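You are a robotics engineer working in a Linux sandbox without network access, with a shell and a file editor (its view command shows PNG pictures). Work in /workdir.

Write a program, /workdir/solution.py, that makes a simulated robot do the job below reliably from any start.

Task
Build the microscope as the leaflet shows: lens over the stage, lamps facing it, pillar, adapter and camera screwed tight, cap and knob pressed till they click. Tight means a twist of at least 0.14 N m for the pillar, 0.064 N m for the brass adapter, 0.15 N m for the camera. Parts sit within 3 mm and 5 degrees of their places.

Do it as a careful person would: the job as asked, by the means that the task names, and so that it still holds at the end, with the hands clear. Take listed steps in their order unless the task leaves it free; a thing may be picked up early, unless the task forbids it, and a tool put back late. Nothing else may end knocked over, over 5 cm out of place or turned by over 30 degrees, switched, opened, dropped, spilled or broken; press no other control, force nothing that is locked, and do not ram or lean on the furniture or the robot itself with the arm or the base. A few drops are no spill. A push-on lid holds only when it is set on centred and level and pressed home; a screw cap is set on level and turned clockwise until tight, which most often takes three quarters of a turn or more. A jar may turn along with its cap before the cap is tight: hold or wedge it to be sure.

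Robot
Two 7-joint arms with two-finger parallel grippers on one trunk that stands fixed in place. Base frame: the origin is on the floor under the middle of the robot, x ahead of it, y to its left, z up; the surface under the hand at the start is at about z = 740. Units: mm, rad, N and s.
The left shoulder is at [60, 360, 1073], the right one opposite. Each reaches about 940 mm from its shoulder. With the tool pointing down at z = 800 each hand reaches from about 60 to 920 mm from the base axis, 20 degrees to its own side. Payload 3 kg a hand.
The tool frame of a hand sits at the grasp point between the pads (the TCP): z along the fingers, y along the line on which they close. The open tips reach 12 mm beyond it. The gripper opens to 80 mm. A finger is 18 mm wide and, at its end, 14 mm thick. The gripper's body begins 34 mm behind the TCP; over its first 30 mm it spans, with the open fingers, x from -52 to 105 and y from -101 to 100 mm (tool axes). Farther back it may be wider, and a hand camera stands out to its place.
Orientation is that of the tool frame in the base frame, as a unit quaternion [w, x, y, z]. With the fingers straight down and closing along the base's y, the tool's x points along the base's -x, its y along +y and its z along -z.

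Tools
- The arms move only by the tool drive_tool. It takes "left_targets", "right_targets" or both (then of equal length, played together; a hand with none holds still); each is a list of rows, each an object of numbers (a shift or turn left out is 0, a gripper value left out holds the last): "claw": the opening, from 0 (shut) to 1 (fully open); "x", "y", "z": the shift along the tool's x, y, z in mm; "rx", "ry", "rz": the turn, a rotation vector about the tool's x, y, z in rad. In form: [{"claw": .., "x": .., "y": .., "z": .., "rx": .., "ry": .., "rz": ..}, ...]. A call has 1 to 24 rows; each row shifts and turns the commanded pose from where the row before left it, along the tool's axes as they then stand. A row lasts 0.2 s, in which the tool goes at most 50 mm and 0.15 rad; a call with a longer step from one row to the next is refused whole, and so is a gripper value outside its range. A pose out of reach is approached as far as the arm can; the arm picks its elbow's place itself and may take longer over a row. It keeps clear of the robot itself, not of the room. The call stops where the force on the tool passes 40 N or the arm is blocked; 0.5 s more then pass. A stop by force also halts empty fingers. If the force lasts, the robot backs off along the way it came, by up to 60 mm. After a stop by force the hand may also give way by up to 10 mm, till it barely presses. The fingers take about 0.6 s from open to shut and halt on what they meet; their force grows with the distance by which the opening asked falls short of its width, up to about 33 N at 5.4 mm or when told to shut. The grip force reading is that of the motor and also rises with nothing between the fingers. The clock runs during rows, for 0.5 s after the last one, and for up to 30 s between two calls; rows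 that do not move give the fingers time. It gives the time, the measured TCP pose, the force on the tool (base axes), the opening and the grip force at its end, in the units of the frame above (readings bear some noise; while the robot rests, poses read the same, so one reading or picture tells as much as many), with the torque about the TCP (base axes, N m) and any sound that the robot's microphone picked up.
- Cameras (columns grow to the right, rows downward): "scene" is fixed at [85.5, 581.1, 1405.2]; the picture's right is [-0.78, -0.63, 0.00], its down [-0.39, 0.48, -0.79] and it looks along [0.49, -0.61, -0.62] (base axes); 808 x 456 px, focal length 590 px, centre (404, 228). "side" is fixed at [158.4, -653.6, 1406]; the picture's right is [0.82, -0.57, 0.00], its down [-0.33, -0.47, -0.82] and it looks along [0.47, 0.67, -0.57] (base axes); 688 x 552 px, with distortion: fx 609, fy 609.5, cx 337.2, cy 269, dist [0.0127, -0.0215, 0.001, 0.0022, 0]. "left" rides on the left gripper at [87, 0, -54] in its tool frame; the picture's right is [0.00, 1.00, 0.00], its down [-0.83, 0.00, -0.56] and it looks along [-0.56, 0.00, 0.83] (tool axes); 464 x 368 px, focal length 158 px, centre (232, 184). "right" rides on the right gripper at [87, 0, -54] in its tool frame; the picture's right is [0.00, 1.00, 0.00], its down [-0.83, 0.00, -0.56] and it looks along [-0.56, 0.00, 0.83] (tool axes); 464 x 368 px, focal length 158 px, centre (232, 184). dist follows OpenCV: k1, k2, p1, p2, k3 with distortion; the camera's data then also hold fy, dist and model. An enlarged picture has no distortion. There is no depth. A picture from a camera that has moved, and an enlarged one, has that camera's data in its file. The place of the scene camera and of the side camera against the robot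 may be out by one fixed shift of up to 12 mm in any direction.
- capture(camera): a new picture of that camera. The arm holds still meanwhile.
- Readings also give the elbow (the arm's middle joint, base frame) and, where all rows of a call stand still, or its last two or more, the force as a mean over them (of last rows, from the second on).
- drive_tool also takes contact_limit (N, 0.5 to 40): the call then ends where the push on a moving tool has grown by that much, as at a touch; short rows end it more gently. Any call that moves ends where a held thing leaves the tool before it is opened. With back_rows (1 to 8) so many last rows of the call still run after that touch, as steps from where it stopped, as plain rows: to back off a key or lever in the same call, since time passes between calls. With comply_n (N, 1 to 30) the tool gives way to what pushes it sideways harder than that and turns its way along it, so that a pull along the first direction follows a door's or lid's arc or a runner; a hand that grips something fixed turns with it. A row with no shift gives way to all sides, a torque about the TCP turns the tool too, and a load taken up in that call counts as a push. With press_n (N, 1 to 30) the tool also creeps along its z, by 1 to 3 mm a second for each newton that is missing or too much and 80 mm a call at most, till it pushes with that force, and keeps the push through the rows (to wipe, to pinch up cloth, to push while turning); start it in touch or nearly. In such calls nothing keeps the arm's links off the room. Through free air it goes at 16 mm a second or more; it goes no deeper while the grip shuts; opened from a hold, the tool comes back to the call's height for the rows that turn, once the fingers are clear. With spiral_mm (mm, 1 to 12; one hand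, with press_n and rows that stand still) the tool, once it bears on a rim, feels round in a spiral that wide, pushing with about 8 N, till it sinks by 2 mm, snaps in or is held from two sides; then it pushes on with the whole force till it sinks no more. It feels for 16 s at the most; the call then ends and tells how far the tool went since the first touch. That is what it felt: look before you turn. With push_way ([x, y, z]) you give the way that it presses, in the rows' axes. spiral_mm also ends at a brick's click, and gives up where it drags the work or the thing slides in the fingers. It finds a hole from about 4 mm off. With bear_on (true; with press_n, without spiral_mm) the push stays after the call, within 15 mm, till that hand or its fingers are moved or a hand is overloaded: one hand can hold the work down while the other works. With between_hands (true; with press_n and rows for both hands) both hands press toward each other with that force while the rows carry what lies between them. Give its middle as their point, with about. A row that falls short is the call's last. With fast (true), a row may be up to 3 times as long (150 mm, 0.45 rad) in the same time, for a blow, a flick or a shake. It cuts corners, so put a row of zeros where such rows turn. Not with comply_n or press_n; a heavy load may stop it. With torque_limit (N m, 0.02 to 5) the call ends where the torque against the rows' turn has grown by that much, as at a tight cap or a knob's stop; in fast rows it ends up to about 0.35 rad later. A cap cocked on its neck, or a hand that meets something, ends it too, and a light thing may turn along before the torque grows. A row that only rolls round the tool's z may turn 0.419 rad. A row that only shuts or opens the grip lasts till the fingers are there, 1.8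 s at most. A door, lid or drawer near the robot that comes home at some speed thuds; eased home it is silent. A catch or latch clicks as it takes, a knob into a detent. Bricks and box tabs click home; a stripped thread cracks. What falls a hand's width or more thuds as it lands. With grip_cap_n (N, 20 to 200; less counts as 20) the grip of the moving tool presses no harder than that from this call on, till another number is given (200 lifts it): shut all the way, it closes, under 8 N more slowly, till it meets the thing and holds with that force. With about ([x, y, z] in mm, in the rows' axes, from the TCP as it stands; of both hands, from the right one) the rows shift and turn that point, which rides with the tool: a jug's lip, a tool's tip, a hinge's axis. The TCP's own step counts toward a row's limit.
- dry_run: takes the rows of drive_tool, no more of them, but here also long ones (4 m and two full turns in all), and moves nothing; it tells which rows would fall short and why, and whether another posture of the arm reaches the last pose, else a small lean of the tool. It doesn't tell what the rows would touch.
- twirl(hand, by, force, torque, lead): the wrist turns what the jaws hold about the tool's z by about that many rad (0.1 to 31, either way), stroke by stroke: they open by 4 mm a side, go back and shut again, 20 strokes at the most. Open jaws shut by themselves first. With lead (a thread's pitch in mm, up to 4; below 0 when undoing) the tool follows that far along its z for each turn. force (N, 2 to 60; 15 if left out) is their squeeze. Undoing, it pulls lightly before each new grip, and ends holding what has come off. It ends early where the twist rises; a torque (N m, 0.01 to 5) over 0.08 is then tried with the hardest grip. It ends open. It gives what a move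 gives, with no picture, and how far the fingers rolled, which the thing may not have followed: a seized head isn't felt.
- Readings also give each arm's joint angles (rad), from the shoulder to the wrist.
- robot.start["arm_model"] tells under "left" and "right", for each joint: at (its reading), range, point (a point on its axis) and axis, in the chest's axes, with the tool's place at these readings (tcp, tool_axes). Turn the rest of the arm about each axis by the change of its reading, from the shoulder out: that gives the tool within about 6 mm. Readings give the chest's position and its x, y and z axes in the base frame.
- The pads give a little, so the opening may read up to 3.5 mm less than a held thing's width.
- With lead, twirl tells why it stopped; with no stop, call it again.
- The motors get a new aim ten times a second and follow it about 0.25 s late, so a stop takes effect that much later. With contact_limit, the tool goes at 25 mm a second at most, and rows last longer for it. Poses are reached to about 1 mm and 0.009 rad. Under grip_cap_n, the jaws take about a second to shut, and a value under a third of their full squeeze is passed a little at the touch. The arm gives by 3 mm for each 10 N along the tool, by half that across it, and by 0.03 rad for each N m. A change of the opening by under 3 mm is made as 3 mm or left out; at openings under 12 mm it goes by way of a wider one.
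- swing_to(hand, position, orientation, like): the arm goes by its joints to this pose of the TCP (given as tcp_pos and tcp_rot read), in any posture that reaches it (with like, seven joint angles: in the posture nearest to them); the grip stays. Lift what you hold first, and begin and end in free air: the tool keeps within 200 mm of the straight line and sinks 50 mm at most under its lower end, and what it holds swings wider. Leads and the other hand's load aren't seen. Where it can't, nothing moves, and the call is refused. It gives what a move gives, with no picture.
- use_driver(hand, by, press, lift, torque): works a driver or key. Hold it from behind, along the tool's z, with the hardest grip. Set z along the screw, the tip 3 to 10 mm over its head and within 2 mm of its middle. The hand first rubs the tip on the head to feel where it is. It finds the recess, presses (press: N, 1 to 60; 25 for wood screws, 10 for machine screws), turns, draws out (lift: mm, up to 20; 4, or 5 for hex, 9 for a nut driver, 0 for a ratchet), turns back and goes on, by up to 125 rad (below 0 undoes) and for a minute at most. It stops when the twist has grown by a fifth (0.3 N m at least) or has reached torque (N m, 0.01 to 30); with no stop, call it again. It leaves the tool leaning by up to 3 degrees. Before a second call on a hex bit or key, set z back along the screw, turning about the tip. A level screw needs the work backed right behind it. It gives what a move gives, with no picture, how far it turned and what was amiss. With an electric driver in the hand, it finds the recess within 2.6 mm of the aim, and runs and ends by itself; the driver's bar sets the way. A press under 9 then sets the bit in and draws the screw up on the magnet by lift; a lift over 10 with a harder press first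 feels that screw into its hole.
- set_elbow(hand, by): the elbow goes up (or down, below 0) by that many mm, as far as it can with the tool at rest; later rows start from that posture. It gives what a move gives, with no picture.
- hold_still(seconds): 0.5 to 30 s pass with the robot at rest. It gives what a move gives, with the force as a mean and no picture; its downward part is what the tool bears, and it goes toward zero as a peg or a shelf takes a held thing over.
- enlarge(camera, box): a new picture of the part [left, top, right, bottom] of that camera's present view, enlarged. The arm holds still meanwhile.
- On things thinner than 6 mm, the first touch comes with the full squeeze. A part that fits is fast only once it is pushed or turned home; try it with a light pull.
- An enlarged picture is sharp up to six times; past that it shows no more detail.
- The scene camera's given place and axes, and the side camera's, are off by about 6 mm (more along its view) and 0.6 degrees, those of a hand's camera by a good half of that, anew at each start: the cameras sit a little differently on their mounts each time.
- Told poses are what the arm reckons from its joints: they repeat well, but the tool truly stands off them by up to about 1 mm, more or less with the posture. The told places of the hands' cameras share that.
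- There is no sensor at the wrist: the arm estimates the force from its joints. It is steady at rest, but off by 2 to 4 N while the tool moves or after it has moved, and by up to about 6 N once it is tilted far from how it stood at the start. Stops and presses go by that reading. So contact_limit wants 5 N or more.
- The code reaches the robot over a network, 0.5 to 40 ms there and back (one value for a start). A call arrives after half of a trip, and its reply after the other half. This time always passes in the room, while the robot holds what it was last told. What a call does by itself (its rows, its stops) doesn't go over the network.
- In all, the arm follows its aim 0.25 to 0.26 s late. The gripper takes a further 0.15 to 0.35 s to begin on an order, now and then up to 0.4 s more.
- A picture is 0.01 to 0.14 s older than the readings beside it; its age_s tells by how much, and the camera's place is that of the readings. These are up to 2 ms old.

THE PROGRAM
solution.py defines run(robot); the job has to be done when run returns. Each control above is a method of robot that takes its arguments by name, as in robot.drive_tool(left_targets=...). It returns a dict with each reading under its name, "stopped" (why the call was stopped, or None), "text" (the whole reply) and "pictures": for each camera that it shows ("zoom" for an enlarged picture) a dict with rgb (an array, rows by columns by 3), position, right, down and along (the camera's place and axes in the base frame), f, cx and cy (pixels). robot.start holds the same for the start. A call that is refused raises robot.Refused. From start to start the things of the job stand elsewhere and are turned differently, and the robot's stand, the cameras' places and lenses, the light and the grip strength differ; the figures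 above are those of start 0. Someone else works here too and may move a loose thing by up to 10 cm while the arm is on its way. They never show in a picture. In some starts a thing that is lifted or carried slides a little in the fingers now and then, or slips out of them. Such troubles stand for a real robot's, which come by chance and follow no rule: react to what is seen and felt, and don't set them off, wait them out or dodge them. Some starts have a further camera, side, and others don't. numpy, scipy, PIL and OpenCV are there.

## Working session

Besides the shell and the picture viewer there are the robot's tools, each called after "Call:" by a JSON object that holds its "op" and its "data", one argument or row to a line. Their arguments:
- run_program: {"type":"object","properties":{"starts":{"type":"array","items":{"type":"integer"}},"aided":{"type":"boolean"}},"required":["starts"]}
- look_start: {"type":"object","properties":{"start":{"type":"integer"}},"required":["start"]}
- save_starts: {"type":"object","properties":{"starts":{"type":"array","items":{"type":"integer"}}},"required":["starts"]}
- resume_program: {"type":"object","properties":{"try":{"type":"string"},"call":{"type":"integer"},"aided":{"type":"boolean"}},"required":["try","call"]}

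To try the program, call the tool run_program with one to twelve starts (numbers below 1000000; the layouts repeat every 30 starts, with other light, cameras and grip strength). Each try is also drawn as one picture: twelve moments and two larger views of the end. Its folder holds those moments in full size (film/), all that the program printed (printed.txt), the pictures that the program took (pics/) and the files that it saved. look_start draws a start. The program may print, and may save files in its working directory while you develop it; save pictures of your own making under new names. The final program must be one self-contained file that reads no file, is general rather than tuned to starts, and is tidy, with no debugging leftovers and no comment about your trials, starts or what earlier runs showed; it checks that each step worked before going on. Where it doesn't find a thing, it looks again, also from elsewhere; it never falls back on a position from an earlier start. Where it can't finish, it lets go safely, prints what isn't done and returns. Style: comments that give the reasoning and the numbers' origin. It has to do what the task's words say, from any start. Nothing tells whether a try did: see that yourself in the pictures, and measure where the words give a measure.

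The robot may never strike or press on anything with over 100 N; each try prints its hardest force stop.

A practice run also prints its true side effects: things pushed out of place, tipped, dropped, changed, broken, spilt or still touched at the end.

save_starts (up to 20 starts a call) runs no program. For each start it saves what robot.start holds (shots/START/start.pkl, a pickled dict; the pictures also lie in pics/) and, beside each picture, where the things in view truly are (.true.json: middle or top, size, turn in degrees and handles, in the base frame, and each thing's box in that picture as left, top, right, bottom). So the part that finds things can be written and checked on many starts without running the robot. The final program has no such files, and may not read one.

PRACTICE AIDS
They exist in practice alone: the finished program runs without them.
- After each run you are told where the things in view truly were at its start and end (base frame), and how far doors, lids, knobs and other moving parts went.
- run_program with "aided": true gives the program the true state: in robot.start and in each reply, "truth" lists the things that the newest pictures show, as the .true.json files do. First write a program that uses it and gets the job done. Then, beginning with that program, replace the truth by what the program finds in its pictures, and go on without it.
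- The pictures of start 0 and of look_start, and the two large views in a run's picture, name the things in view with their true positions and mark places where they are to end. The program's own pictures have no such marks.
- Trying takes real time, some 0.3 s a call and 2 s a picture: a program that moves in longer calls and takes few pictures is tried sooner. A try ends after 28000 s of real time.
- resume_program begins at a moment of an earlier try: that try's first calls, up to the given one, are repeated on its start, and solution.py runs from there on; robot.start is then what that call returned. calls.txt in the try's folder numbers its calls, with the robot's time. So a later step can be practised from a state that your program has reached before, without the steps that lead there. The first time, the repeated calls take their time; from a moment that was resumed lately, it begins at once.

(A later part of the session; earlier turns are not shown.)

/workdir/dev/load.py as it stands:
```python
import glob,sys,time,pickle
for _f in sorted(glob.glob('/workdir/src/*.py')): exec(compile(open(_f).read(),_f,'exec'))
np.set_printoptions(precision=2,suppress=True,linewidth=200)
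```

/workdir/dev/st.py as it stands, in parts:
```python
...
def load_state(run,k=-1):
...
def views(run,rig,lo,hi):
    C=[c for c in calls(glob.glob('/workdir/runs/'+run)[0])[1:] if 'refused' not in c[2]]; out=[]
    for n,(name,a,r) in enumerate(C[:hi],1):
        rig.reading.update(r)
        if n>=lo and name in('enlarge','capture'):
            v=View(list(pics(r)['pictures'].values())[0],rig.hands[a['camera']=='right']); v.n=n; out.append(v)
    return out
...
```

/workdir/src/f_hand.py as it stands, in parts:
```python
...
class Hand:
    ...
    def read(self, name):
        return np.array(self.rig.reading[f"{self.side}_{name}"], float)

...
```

```bash
cd /workdir && cat > /tmp/t.py <<'E'
exec(open('/workdir/dev/st.py').read())
ims=[]
for run,n in (('035_start133',986),('035_start133',1151),('035_start93',1240),('035_start93',1278),('035_start98',1051),('035_start98',1242)):
    rig,B,steps=load_state(run,n-1)
    v=views(run,rig,n,n)[0]; ims.append(v.rgb)
cv2.imwrite('/tmp/a.png',np.vstack([np.hstack(ims[:3]),np.hstack(ims[3:])])[...,::-1])
E
OMP_NUM_THREADS=1 python3 /tmp/t.py; python3 dev/cl.py 035_start133 968 986 | cut -c1-120 | sed 's/drive r //';  python3 dev/cl.py 035_start98 1040 1051 | cut -c1-120 | sed 's/drive l //'; grep -h -A12 "swung out" runs/035_start{133,93,98}/log.txt | grep "swung\|swing\|refit foot" | cut -c1-80
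```

```text
968 1 claw1 | [577.2  40.9 932.8] yaw45 ax [ 2.3 -0.5] F [ 0. -3. -1.] T-0.06 w80.0  
969 hold_ l 0  | [ 399.6  500.3 1150. ] yaw90 ax [-0.2  0.1] F [-1.  2. -0.] T-0.06 w24.1  
971 12 x-0.27 y-1.3 rz-1.57 | [577.4  40.3 932.4] yaw135 ax [ 1.9 -0.7] F [ 2. -2.  0.] T-0.06 w80.0  
972 1 x-0.84 y0.12 z-0.25 | [578.4  40.7 933.1] yaw135 ax [ 2.1 -0.9] F [ 1. -2. -1.] T0.03 w80.0  
973 5 claw2.27 | [578.4  40.6 932.8] yaw135 ax [ 1.9 -1. ] F [ 1. -2. -0.] T0.15 w43.8  
974 1 z2 | [578.5  40.7 932.7] yaw135 ax [ 1.9 -1.1] F [ 0. -2.  2.] T0.15 w43.8  
975 12 z0.17 rz1.57 torqu=0.3 | [578.4  41.2 932.6] yaw45 ax [ 2.1 -0.6] F [ 0. -0.  3.] T0.07 w43.8  
976 2 z-1.9 | [578.1  40.7 932.7] yaw45 ax [ 2.3 -0.6] F [ 1. -0.  0.] T0.07 w43.8  
977 3 claw1.64 | [578.3  40.4 933.4] yaw45 ax [ 2.1 -0.5] F [-0. -1. -0.] T0.07 w47.1  
978 hold_ l 0  | [ 399.7  500.3 1150. ] yaw90 ax [-0.2  0.1] F [-1.  2.  1.] T-0.09 w24.1  
979 1 claw1 | [578.2  40.3 933.2] yaw45 ax [ 2.1 -0.5] F [-1. -1. -0.] T0.08 w80.0  
980 hold_ l 0  | [ 399.6  500.3 1150. ] yaw90 ax [-0.2  0.1] F [-1.  2.  1.] T-0.08 w24.1  
982 2 x0.32 y-0.14 z-0.76 | [578.   40.4 934.2] yaw45 ax [ 2.1 -0.5] F [-1. -1. -1.] T0.03 w80.0  
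983 3 claw2.96 | [578.   40.4 934.2] yaw45 ax [ 2.1 -0.5] F [-1. -1. -1.] T0.04 w80.0  
984 hold_ l 0  | [ 399.6  500.3 1150. ] yaw90 ax [-0.2  0.1] F [-1.  2.  1.] T-0.08 w24.1  
985 1 claw1 | [578.   40.4 934.2] yaw45 ax [ 2.1 -0.5] F [-1. -1. -1.] T0.02 w80.0  
986 2 z-44 | [575.8  40.4 977.1] yaw45 ax [ 2.1 -0.5] F [-1. -1. -1.] T-0.13 w80.0  
1040 12 z0.17 rz1.57 torqu=0.3 | [529.2 131.5 890.1] yaw45 ax [ 2.1 -0.4] F [-1. -1.  5.] T-0.14 w33.0  
1041 2 z-2 | [529.3 131.3 890. ] yaw45 ax [ 1.9 -0.4] F [ 0. -2.  1.] T-0.13 w33.0  
1042 3 claw1.24 | [529.4 131.7 890.3] yaw45 ax [ 2.2 -0.2] F [ 0. -2.  1.] T0.09 w36.0  
1043 hold_ l 0  | [529.6 131.8 890.5] yaw45 ax [ 2.2 -0.2] F [ 1. -2.  0.] T-0.01 w36.1  
1044 1 claw0.55 | [529.5 131.8 890.3] yaw45 ax [ 2.2 -0.2] F [ 1. -1.  1.] T0.07 w44.2  
1045 hold_ l 0  | [529.5 131.7 890.3] yaw45 ax [ 2.2 -0.2] F [ 1. -1.  1.] T0.07 w44.2  
1047 2 x-0.52 y-0.17 z-1.04 | [529.3 131.7 891.3] yaw45 ax [ 2.2 -0.2] F [ 1. -0.  1.] T0.02 w44.2  
1048 3 claw1.66 | [528.9 131.  891.4] yaw45 ax [ 2.2 -0.2] F [2. 0. 0.] T0.04 w47.5  
1049 hold_ l 0  | [529.  131.  891.4] yaw45 ax [ 2.2 -0.2] F [ 2.  0. -0.] T0.03 w47.5  
1050 1 claw0.63 | [529.  131.  891.5] yaw45 ax [ 2.2 -0.2] F [ 2.  0. -0.] T0.04 w50.4  
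1051 3 z-56 | [526.8 131.6 947.1] yaw45 ax [ 2.3 -0.2] F [ 1. -2. -1.] T-0.13 w50.4  
[986 t1360] Trouble: the camera has swung out of the fingers.
[998 t1374]    ~ refit foot [1.  0.4 0.2] [ 0.   0.  -0.1] 0.78
[998 t1374]    ~ swing -11.2 mm
[1151 t1602] Trouble: the camera has swung out of the fingers.
[1159 t1613]    ~ refit foot [ 3.7 -0.4  0. ] [ 0.   0.  -0.8] 0.69
[1159 t1613]    ~ swing -6.5 mm
[1240 t1860] Trouble: the camera has swung out of the fingers.
[1252 t1875]    ~ refit foot [ 3.   0.6 -0. ] [ 0.   0.  -0.1] 0.85
[1252 t1875]    ~ swing 11.6 mm
[1278 t1913] Trouble: the camera has swung out of the fingers.
[1288 t1924]    ~ refit foot [0.8 0.  0.1] [0.  0.  0.1] 0.80
[1288 t1924]    ~ swing 10.0 mm
[1051 t1554] Trouble: the adapter has swung out of the fingers.
[1059 t1564]    ~ refit foot [ 1.5 -0.3  0.1] [ 0. -0. -0.] 0.72
[1059 t1564]    ~ swing -4.9 mm
[1242 t1823] Trouble: the camera has swung out of the fingers.
[1250 t1831]    ~ refit foot [ 1.6 -0.1 -0.5] [-0.   0.   0.1] 0.65
[1250 t1831]    ~ swing -3.5 mmTraceback (most recent call last):
  File "/tmp/t.py", line 5, in <module>
    v=views(run,rig,n,n)[0]; ims.append(v.rgb)
      ~~~~~~~~~~~~~~~~~~^^^
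IndexError: list index out of range
```

View /tmp/a.png

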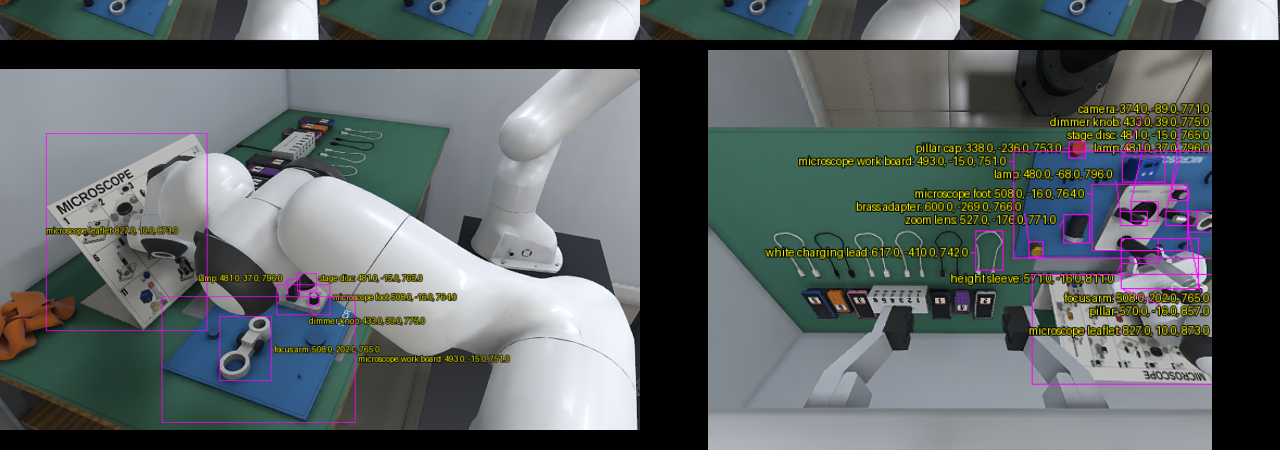

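```bash
cd /workdir && cat > /tmp/t.py <<'E'
exec(open('/workdir/dev/st.py').read())
ims=[]
for run,n in (('035_start133',986),('035_start133',1151),('035_start93',1240),('035_start93',1278),('035_start98',1051),('035_start98',1242)):
    rig,B,steps=load_state(run,n-1)
    v=views(run,rig,n-8,n)[-1]; ims.append(v.rgb)
cv2.imwrite('/tmp/a.png',cv2.resize(np.vstack([np.hstack(ims[:3]),np.hstack(ims[3:])])[...,::-1],None,fx=.8,fy=.8))
E
OMP_NUM_THREADS=1 python3 /tmp/t.py; for s in 133 93 98 90 114; do echo $s; sed -n '/screw . adapter/,$p' runs/035_start$s/log.txt | grep "glance\|screw\|Trouble" | sed -E -e 's/.*glance [a-z]* \[ *([-0-9.]*) +([-0-9.]*) .*/(\1,\2)/' -e 's/.*screw (.) ([a-z]*).*/\n \1 \2/' -e 's/.*Trouble.*/T/' | tr '\n' ' ' | cut -c1-600; echo; done
```

```text
133
  r adapter (0.4,0.5) (0.1,0.2) (0.4,0.1) (0.8,0.2) (0.5,0.2) (0.7,0.1) (0.9,1.2) (1.,0.1) (0.1,-0.1) (0.,1.) (0.9,0.1) (0.7,0.3) (1.2,0.) (0.2,-0.1)   r camera (0.8,-0.2) (0.,0.) T (0.6,0.8)   l camera (1.,1.3) (1.,0.8) (-1.,-0.2) (0.8,1.7) (0.7,1.) (2.1,-0.) (1.,1.1) (0.6,1.) (0.1,1.9) (0.9,1.2) (1.3,0.6) (0.,0.) T (0.4,-0.)   l camera (1.2,0.1) (1.,1.2) 

93
  r adapter (0.5,-1.1) (-0.4,0.9) (-0.3,1.2) (-0.3,-0.4) (-0.2,-1.6) (-0.7,2.1) (-0.2,0.6) (-0.2,1.5) (0.5,0.9) (0.6,1.9) (-0.6,1.2) (-0.5,1.4) (-0.3,1.8) (0.3,0.2) (-0.2,-0.1)   r camera (1.2,0.6) (-0.3,-0.6) (-0.7,1.8) (0.,0.) T (-0.,0.4)   l camera (0.,0.) T (-0.1,0.3)   l camera (0.3,1.5) (0.6,0.8) (0.4,-0.4) (0.8,-0.9) (1.8,0.9) (0.1,2.1) (-0.1,1.8) (0.8,-1.4) T 

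98
  l adapter (1.,0.6) (0.8,0.6) (0.2,0.6) (0.3,1.) (0.3,0.8) (1.1,0.2) (1.2,1.3) (0.,0.) T (-0.1,0.1)   l adapter (0.3,-1.4) (0.,1.6) (0.8,0.6) (1.1,0.5) (0.4,0.5) (0.6,-0.7) (-0.3,-0.2)   l camera (0.6,0.9) (0.,0.) T (-0.5,0.6)   l camera (0.5,1.) (1.3,0.5) (0.7,0.6) (1.,-0.1) (0.8,0.) (0.9,0.1) (1.2,0.1) (1.5,-0.3) (1.1,0.7) (0.6,0.6) (0.8,0.5) T (0.,0.8) 

90
  r adapter (0.3,1.4) (-0.7,1.5) (-0.6,0.2) (-0.5,0.1) (-0.2,0.4) (-0.7,1.9) (-1.,0.3) (-0.8,-0.8) (-1.,-0.3) (-0.8,0.7) (-0.1,1.6) (-0.4,0.6) (-0.5,0.1) T (0.,-0.2) (-0.1,0.2)   r camera (-0.2,0.2) (-1.1,0.7) (-0.5,0.1) (-0.4,0.1) (-0.4,-0.4) (-0.1,-0.6) (0.,0.1) (-0.1,-0.8) (-0.1,-0.1) (0.2,-0.9) (0.,-1.1) (0.3,-1.) (0.3,-0.8) T (0.3,-0.2) 

114
  r adapter (0.5,0.) (1.2,-0.9) (0.9,-0.7) (2.3,-1.8) (0.5,-0.7) (0.6,-0.3) (1.,-0.8) (0.8,-0.3) (0.8,-0.7) (0.8,-0.4) (0.6,0.) (0.8,-0.7) (1.,-0.5) (0.3,0.1) (0.5,-1.1)   l camera (0.4,0.7) (0.8,0.2) (0.4,0.9) (0.7,0.6) (0.5,0.5) (0.8,0.3) (1.2,0.2) (1.3,-0.4) (1.,-0.6) (1.6,-0.2) (0.1,1.5) (0.7,0.3) (0.6,0.6) T (0.2,0.) 
```

View /tmp/a.png

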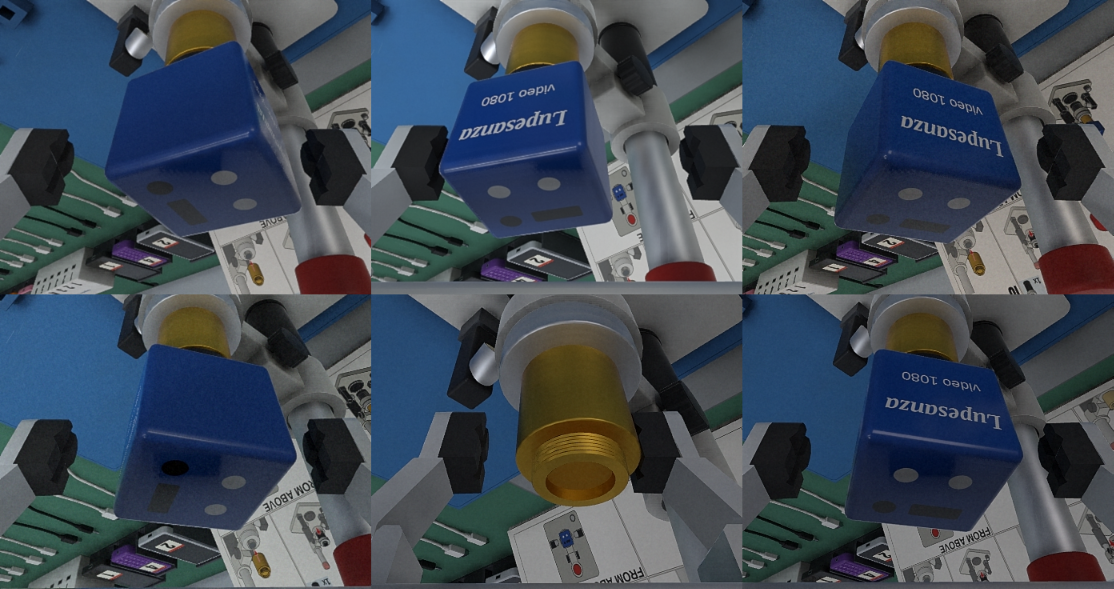

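```bash
cd /workdir && wc -l src/*.py && cat dev/build.py && cat src/e_arm.py src/f_hand.py
```

```text
    78 src/a_geom.py
   281 src/b_solids.py
    98 src/c_parts.py
   281 src/d_vision.py
   100 src/e_arm.py
   309 src/f_hand.py
    80 src/g_look.py
   184 src/h_bench.py
   103 src/i_scout.py
   111 src/j_grips.py
   243 src/k_handle.py
    76 src/l_steps.py
   128 src/m_fetch.py
   181 src/n_insert.py
   175 src/o_run.py
  2428 total
import glob
head='''"""Builds the microscope that the leaflet shows."""
'''
src='\n\n'.join(open(f).read().strip('\n')+'\n' for f in sorted(glob.glob('/workdir/src/*.py')))
open('/workdir/final.py','w').write(head+'\n'+src)
# ----------------------------------------------------------------------------
# Arm kinematics, for many postures at once, from the robot's own arm model.
# ----------------------------------------------------------------------------

REST_POSTURE = np.array([0.15, 0.25, 0.1, 1.95, 0.0, 1.0, 0.0])  # elbow up, as the robot stands at the start
EASE = np.array([0.5, 0.3, 1.0, 0.1, 0.3, 0.3, 0.0])  # how much each joint is wanted near that posture
JOINT_MARGIN = 0.1  # kept from the joints' ends, where the robot starts to fall short of its rows
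STRETCHED = 0.65    # elbow angle under which the arm is nearly straight and stops following


class Arm:
    def __init__(self, model, chest, sign):
        self.sign = sign  # the arms are mirror images: 1 for the left, -1 for the right
        self.at, self.limits = np.array(model["at"]), np.array(model["range"])
        self.points = apply(chest, model["point"])
        self.axes = unit(model["axis"]) @ chest[:3, :3].T
        self.tool = chest @ pose(model["tcp"], Rotation.from_matrix(np.transpose(model["tool_axes"])).as_matrix())
        self.cross = np.array([np.cross(np.eye(3), axis) for axis in self.axes])
        self.low, self.high = self.limits[:, 0] + JOINT_MARGIN, self.limits[:, 1] - JOINT_MARGIN
        self.low[3] = STRETCHED

    def forward(self, q):
        """For rows of joint angles: the tool's poses, and each joint's point and axis."""
        rotation, shift = np.tile(np.eye(3), (len(q), 1, 1)), np.zeros((len(q), 3))
        points, axes = np.zeros((2, len(q), 7, 3))
        for i, k in enumerate(self.cross):
            points[:, i], axes[:, i] = rotation @ self.points[i] + shift, rotation @ self.axes[i]
            a = (q[:, i] - self.at[i])[:, None, None]
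            rotation = rotation @ (np.eye(3) + np.sin(a) * k + (1 - np.cos(a)) * (k @ k))
            shift = points[:, i] - rotation @ self.points[i]
        tools = np.tile(np.eye(4), (len(q), 1, 1))
        tools[:, :3, :3], tools[:, :3, 3] = rotation @ self.tool[:3, :3], rotation @ self.tool[:3, 3] + shift
        return tools, points, axes

    def _step(self, q, goals, pull):
        """One least-squares step toward the goals (in metres and rad), and the error before it."""
        tools, points, axes = self.forward(q)
        jacobian = np.concatenate([np.cross(axes, tools[:, None, :3, 3] - points) / 400, axes], 2)
        error = np.hstack([(goals[:, :3, 3] - tools[:, :3, 3]) / 400,
                           turn_vector(goals[:, :3, :3] @ tools[:, :3, :3].transpose(0, 2, 1))])
        wanted = error - np.einsum("nij,ni->nj", jacobian, pull)
        gram = jacobian.transpose(0, 2, 1) @ jacobian + 1e-3 * np.eye(6)
        step = pull + (jacobian @ np.linalg.solve(gram, wanted[..., None]))[..., 0]
        return step / np.maximum(1, np.abs(step).max(1, keepdims=True) / 0.5), np.linalg.norm(error, axis=1)

    def solve(self, goals):
        """For each goal a list of postures that reach it, the most relaxed first."""
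        if not len(goals):
            return []
        rolls = (0.0, 1.3, -1.3)  # of the forearm: tools that point sideways need it turned
        goals = np.repeat(np.asarray(goals), len(rolls), 0)
        q = np.tile(REST_POSTURE, (len(goals), 1))
        q[:, 4] = np.tile(rolls, len(goals) // len(rolls))
        tools, _, axes = self.forward(q)
        swung = np.cross(tools[:, :3, 0], goals[:, :3, 0]) + np.cross(tools[:, :3, 1], goals[:, :3, 1])
        kept = (tools[:, :3, :2] * goals[:, :3, :2]).sum((1, 2))
        q[:, 6] += np.arctan2((swung * axes[:, 6]).sum(1), kept)
        for i in range(26):
            pull = (REST_POSTURE - q) * EASE * (0.25 if i < 20 else 0)
            step, error = self._step(q, goals, pull)
            q += step
            q[:, :6] = np.clip(q[:, :6], self.low[:6], self.high[:6])
        q[:, 6] = (q[:, 6] - self.low[6]) % (2 * math.pi) + self.low[6]
        good = (error < 2e-3) & (q[:, 6] < self.high[6])
        out = []
        for rows, fits in zip(q.reshape(-1, len(rolls), 7), good.reshape(-1, len(rolls))):
            rows = sorted(rows[fits], key=self.strain)
            out.append([r for i, r in enumerate(rows) if all(np.abs(r - o).max() > 0.2 for o in rows[:i])])
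        return out

    def strain(self, q):
        """Grows with the distance from the rest posture and toward the joints' ends."""
        room = np.minimum(q - self.low, self.high - q)
        return float(0.1 * (EASE * (q - REST_POSTURE) ** 2).sum() + (np.maximum(0.35 - room, 0) / 0.35).sum()
                     + 2 * max(abs(q[4]) - 2.2, 0))  # swing_to may find no way to a forearm that is rolled right over

    def follow(self, q, goals):
        """The postures in which the robot passes the poses by rows (it moves its joints least), or None."""
        out = []
        for goal in goals:
            for _ in range(12):
                step, error = self._step(q[None], goal[None], np.zeros((1, 7)))
                if error[0] < 1e-3:
                    break
                q = np.clip(q + step[0], self.low - JOINT_MARGIN / 2, self.high + JOINT_MARGIN / 2)
            else:
                return None
            out.append(q)
        return np.array(out)

    def links(self, q):
        """Balls that cover the arm from the middle of the upper arm to the wrist: centres for each row, and radii.
        The forearm holds the wrist from the robot's inner side, where it stands out by 130 mm."""
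        _, points, axes = self.forward(q)
        shoulder, elbow, wrist, flange = points[:, 0], points[:, 3], points[:, 4], points[:, 6]
        centres = ([shoulder + s * (elbow - shoulder) for s in (0.5, 0.75)]
                   + [elbow + s * (wrist - elbow) for s in (0, 0.2, 0.4, 0.6, 0.8, 1)] + [flange]
                   + [elbow + s * (wrist - elbow) - out * self.sign * axes[:, 5]
                      for s, out in ((0.6, 50), (0.8, 70), (1, 78))])
        return np.stack(centres, 1), np.array([80, 80, 85, 80, 80, 80, 80, 85, 65, 50, 48, 62.0])
# ----------------------------------------------------------------------------
# Moving the arms. The robot keeps clear of itself only, so each move is checked
# here against all that is known to stand in the room.
# ----------------------------------------------------------------------------

FREE_AIR = 25.0  # room kept around a swinging hand, whose path is known only roughly
HORIZON = 60.0   # room beyond this is not told apart
ROW_SHIFT, ROW_TURN, ROWS = 40.0, 0.14, 24  # just under what drive_tool takes
PARKING = {"left": (400, 500, 1150), "right": (400, -500, 1150)}  # out of the other hand's way and view
# The robot's platform with its mast and the two arms' bases.
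TRUNK = Model([Box((-200, 190), (-520, 520), (0, 745), BLACK), Cylinder(90, 740, 1800, BLACK, frame=pose((-50, 0, 0)))]
              + [Cylinder(190, 740, 1000, LIGHT, frame=pose((60, y, 0))) for y in (360, -360)])


class Trouble(Exception):
    """Something went wrong that a new look and a new try may mend."""


class Refusal(Trouble):
    """The robot would not take a call, and nothing has moved."""


class Bump(Trouble):
    """The robot ended a move because the force on the tool passed its limit."""


class Rig:
    """The robot, its newest readings, and the things in the room."""

    def __init__(self, robot):
        self.robot, self.reading = robot, dict(robot.start)
        self.random = np.random.default_rng(0)
        self.clicks = 0
        self.things = [Thing("trunk", TRUNK, np.eye(4))]
        self.hands = left, right = Hand(self, "left"), Hand(self, "right")
        left.other, right.other = right, left

    def call(self, control, **arguments):
        try:
            reply = getattr(self.robot, control)(**arguments)
        except self.robot.Refused as reason:
            raise Refusal(f"{control} was refused: {reason}") from None
        self.reading.update(reply)
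        self.clicks += bool(re.search(r"heard:.*(snap|click)", reply["text"]))
        for hand in self.hands:
            if hand.held:
                hand.held.pose = hand.pose @ hand.hold
        return reply

    def rest(self, seconds=0.6):
        """The arms settle within about a second of a move's last row."""
        self.call("hold_still", seconds=seconds)

    def known(self, but=()):
        return [thing for thing in self.things if thing.pose is not None and not thing.astray and thing not in but]


def room_left(points, wanted, tools, things):
    """For each tool pose, the least gap between the things and points that ride with the tool."""
    tools = np.asarray(tools)
    middle = (points.min(0) + points.max(0)) / 2
    reach = np.linalg.norm(points - middle, axis=1).max() + HORIZON
    middles = tools[:, :3, :3] @ middle + tools[:, :3, 3]
    room = np.full(len(tools), HORIZON)
    for thing in things:
        near = (thing.distance(middles, 0) < reach) & (room > -10)
        if near.any():
            placed = points @ tools[near, :3, :3].transpose(0, 2, 1) + tools[near, None, :3, 3]
            room[near] = np.minimum(room[near], (thing.distance(placed, HORIZON) - wanted).min(1))
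    return room


class Hand:
    """One arm with its gripper, its camera, and what it holds."""

    def __init__(self, rig, side):
        self.rig, self.side, self.sign, self.other = rig, side, 1 if side == "left" else -1, None
        chest = pose(rig.reading["chest position"], np.transpose(rig.reading["chest axes"]))
        self.arm = Arm(rig.reading["arm_model"][side], chest, self.sign)
        self.aim = self.pose              # the commanded pose, from which rows start
        self.wide = rig.reading["pictures"][side]                # the camera's data, not enlarged
        self.lens = inverse(self.pose) @ camera_pose(self.wide)  # its told pose in the tool frame
        self.mount = np.eye(4)            # its true pose in the told one
        self.cast = np.array([0, 0, 5.1])  # its colour cast and exposure, as MATERIALS counts them
        self.held = self.hold = None      # the thing in the fingers, and its pose in the tool frame
        self.dock = None                  # where and how it was taken
        self.mishaps = []                 # tool poses at which taking or placing a thing has failed

    def read(self, name):
        return np.array(self.rig.reading[f"{self.side}_{name}"], float)

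    @property
    def pose(self):
        return pose(self.read("tcp_pos"), Rotation.from_quat(np.roll(self.read("tcp_rot"), -1)).as_matrix())

    @property
    def posture(self):
        return self.read("joint angles")

    @property
    def width(self):
        return float(self.read("width"))

    # ---- Room

    def body(self, tool=None, posture=None, opening=None):
        """The hand and the arm as things, as they stand or as they would."""
        _, (points,), (axes,) = self.arm.forward((self.posture if posture is None else posture)[None])
        shoulder, elbow, wrist, flange = points[[0, 3, 4, 6]]
        links = [Cylinder(2 * radius, -0.7 * radius, np.linalg.norm(b - a) + 0.7 * radius, LIGHT,
                          frame=pose(a, shortest_turn(Z, b - a)))
                 for a, b, radius in ((shoulder, elbow, 80), (elbow, wrist, 80), (wrist, flange, 60),
                                      (wrist, wrist - 90 * self.sign * axes[5], 58))]
        shape = hand_shape(round(self.width if opening is None else opening))[0]
        return [Thing("hand", shape, self.pose if tool is None else tool), Thing("arm", Model(links), np.eye(4))]

    def obstacles(self):
        return self.rig.known(but=[self.held]) + self.other.body()

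    def room(self, tools, things, opening=None, load=None):
        """The room left at each pose for the hand, and for a load given as (model, pose in the tool frame)."""
        _, points, wanted = hand_shape(round(self.width if opening is None else opening))
        room = room_left(points, wanted, tools, things)
        if load:
            room = np.minimum(room, room_left(apply(load[1], load[0].shell), 0.0, tools, things))
        return room

    def arm_room(self, postures, things):
        centres, radii = self.arm.links(np.asarray(postures))
        return np.min([(thing.distance(centres, 150) - radii).min(1) for thing in things], axis=0)

    @property
    def load(self):
        return (self.held.model, self.hold) if self.held else None

    def way_out(self, tool, posture, way, things, opening=None, load=None):
        """The straight path from a pose into free air as (poses, postures), or None if it gets tighter on the way."""
        distances = np.r_[0:20:4, 20:330:12]
        path = np.array([shifted(tool, unit(way) * d) for d in distances])
        room = self.room(path, things, opening, load)
        free = np.flatnonzero(room >= FREE_AIR + 3)
        if not len(free) or room[:free[0] + 1].min() < min(room[0] - 0.7, 1.5):
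            return None
        path = path[:free[0] + 1]
        postures = self.arm.follow(posture, path)
        if postures is None:
            return None
        arm_room = self.arm_room(postures, things)
        return (path, postures) if arm_room.min() > min(arm_room[0] - 3, 0) else None

    # ---- Moves

    def _order(self, control, aim, **arguments):
        """Send a move and keep track of where the robot aims. Raises on the stops that nobody asked for."""
        reply = self.rig.call(control, **arguments)
        stop = reply["stopped"] or ""
        self.aim = self.pose if stop else aim
        if self.held and ("left the tool" in stop or self.width < 0.5 * self.dock.grip.width):
            raise self.lose()
        if "passed its limit" in stop or "blocked" in stop:
            raise Bump(f"the {self.side} hand ran into something")
        if "leant on" in reply["text"]:
            raise Trouble(f"the {self.side} arm touched something")
        gap, twist = pose_gap(self.pose, self.aim)
        if "press_n" not in arguments and (gap > 20 or "out of reach" in reply["text"] and (gap > 4 or twist > 0.05)):
            self.aim = self.pose
            raise Trouble(f"the {self.side} hand fell {gap:.0f} mm short of its aim")
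        return stop

    def lose(self):
        part, self.held = self.held, None
        part.astray = True
        return Trouble(f"the {part.name} slipped out of the {self.side} hand")

    def drive(self, rows, aim, **options):
        return self._order("drive_tool", aim, **{f"{self.side}_targets": rows}, **options)

    def follow(self, path, **options):
        """Pass through poses that lie a row apart. Gives the reason if a limit ended the move."""
        for first in range(0, len(path), ROWS):
            poses = [self.aim, *path[first:first + ROWS]]
            steps = [inverse(a) @ b for a, b in zip(poses, poses[1:])]
            rows = [dict(zip(("x", "y", "z", "rx", "ry", "rz"), np.r_[s[:3, 3], turn_vector(s[:3, :3])].round(5).tolist()))
                    for s in steps]
            stop = self.drive(rows, poses[-1], **options)
            if stop:
                return stop
        return ""

    def move(self, goal, step=ROW_SHIFT, linger=0, **options):
        """Go straight to a pose, and stay there for some rows."""
        start = self.aim
        shift, spin = goal[:3, 3] - start[:3, 3], turn_vector(start[:3, :3].T @ goal[:3, :3])
        count = max(1, math.ceil(np.linalg.norm(shift) / step), math.ceil(np.linalg.norm(spin) / ROW_TURN))

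        def between(share):
            return pose(start[:3, 3] + share * shift, start[:3, :3] @ turn(share * spin))

        stop = self.follow([between(min(1, (i + 1) / count)) for i in range(count + linger)], **options)
        if "row's line" in stop:  # after a touch the robot aims at the nearest point of its way
            self.aim = between((self.aim[:3, 3] - start[:3, 3]) @ shift / max(shift @ shift, 1e-6))
        return stop

    def grip(self, *openings):
        """Pass through openings. A knock of the fingers only halts them, and they would go on with the next move."""
        rows = [{"claw": float(np.clip(opening / FULL_OPENING, 0, 1))} for opening in openings]
        for _ in range(2):
            with contextlib.suppress(Bump):
                return self.drive(rows, self.aim)
            rows = rows[-1:]
        self.drive([{"claw": min(1.0, (self.width + 8) / FULL_OPENING)}], self.aim)
        raise Trouble(f"the {self.side} hand's fingers are blocked")

    def shut_on(self, width):
        """Shut in the least steps that the gripper makes, so that the first finger to touch doesn't knock the part."""
        self.grip(*[width + step for step in (6, 3, 0, -3) if width + step < self.width - 2], 0)

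    def release(self, opening):
        """What is left of the arm's spring kicks the part, so it is kept caged between the pads for a moment."""
        width, self.held = self.width, None
        self.grip(width - 3, width, width + 3)
        self.rig.rest()
        self.grip(max(opening, width + 6))

    def swing(self, tool, posture):
        quaternion = np.roll(Rotation.from_matrix(tool[:3, :3]).as_quat(), 1)
        self._order("swing_to", tool, hand=self.side, position=tool[:3, 3].tolist(), orientation=quaternion.tolist(),
                    like=posture.tolist())

    def back_off(self, first=Z):
        """Leave a tight place in a straight line, the given way if that is clear."""
        things, back = self.obstacles(), -self.aim[:3, 2]
        for way in (first, Z, back, Z + back, Z - X, -X, Z + Y, Z - Y, Y, -Y):
            found = np.linalg.norm(way) > 0.1 and self.way_out(self.aim, self.posture, way, things, load=self.load)
            if found:
                if len(found[0]) > 1:
                    self.move(found[0][-1], step=25)
                return
        self.move(shifted(self.aim, unit(first) * 60), step=10, contact_limit=10)

    def _leg(self, a, b, things, slack):
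        """The way between two postures with all joints in step, as (poses, postures, room); None if it isn't clear."""
        postures = np.linspace(a, b, 3 + int(np.abs(b - a).max() / 0.05))
        tools = self.arm.forward(postures)[0]
        if self.arm_room(postures, things).min() < slack[1]:
            return None
        room = self.room(tools, things, load=self.load)
        return (tools, postures, room) if room.min() >= slack[0] else None

    def _route(self, goal):
        """Clear legs to a posture, by A* over raised copies of both ends and random postures near them."""
        things, ends = self.obstacles(), np.array([self.posture, goal])
        tools = self.arm.forward(ends)[0]
        slack = (min(FREE_AIR - 5, self.room(tools, things, load=self.load).min() - 2),
                 min(10, self.arm_room(ends, things).min() - 5))
        stops = list(ends) + [self.parked()[1]]
        for tool, posture in zip(tools, ends):
            for way in (Z, Z - X):
                raised = self.arm.follow(posture, [shifted(tool, way * d) for d in (50, 110, 190)])
                stops += [] if raised is None else list(raised)
        for extra in (0, 40):
            blend = self.rig.random.uniform(size=(extra, 1))
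            noise = self.rig.random.normal(size=(extra, 7)) * 0.35 - 0.25 * np.eye(7)[1]
            stops += list(np.clip(blend * ends[0] + (1 - blend) * ends[1] + noise, self.arm.low, self.arm.high))
            queue, reached = [(0.0, 0.0, 0, 0)], {}
            while queue and 1 not in reached:
                _, cost, stop, before = heapq.heappop(queue)
                leg = stop not in reached and (stop == 0 or self._leg(stops[before], stops[stop], things, slack))
                if leg:
                    reached[stop] = reached[before] + [leg] if stop else []
                    for i, posture in enumerate(stops):
                        so_far = cost + np.linalg.norm(posture - stops[stop]) + 0.2
                        heapq.heappush(queue, (so_far + np.linalg.norm(goal - posture), so_far, i, stop))
            if 1 in reached:
                return reached[1]
        raise Trouble(f"no clear way for the {self.side} arm")

    def travel(self, tool, posture):
        """Go through free air to a pose, in swings so short that a straight path would be clear as well."""
        self.back_off()
        swings = []
        for tools, postures, room in self._route(posture):
            places, first = tools[:, :3, 3], 0
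            while first < len(places) - 1:
                last = len(places) - 1
                while last > first + 1:
                    chord = np.linspace(places[first], places[last], last - first + 1)
                    bulge = np.linalg.norm(places[first:last + 1] - chord, axis=1)
                    if (bulge < 0.7 * room[first:last + 1]).all():
                        break
                    last -= 1
                swings.append((tools[first + 1:last + 1], postures[last]))
                first = last
        swings[-1][0][-1] = tool  # the arm model is good to a millimetre only
        for tools, goal in swings:
            try:
                self.swing(tools[-1], goal)
            except Refusal:
                for waypoint in tools:
                    self.move(waypoint)

    @functools.lru_cache(maxsize=None)
    def parked(self):
        tool = pose(PARKING[self.side], tool_axes(0))
        return tool, self.arm.solve([tool])[0][0]

    def park(self):
        if pose_gap(self.pose, self.parked()[0])[0] > 20:
            self.travel(*self.parked())
```

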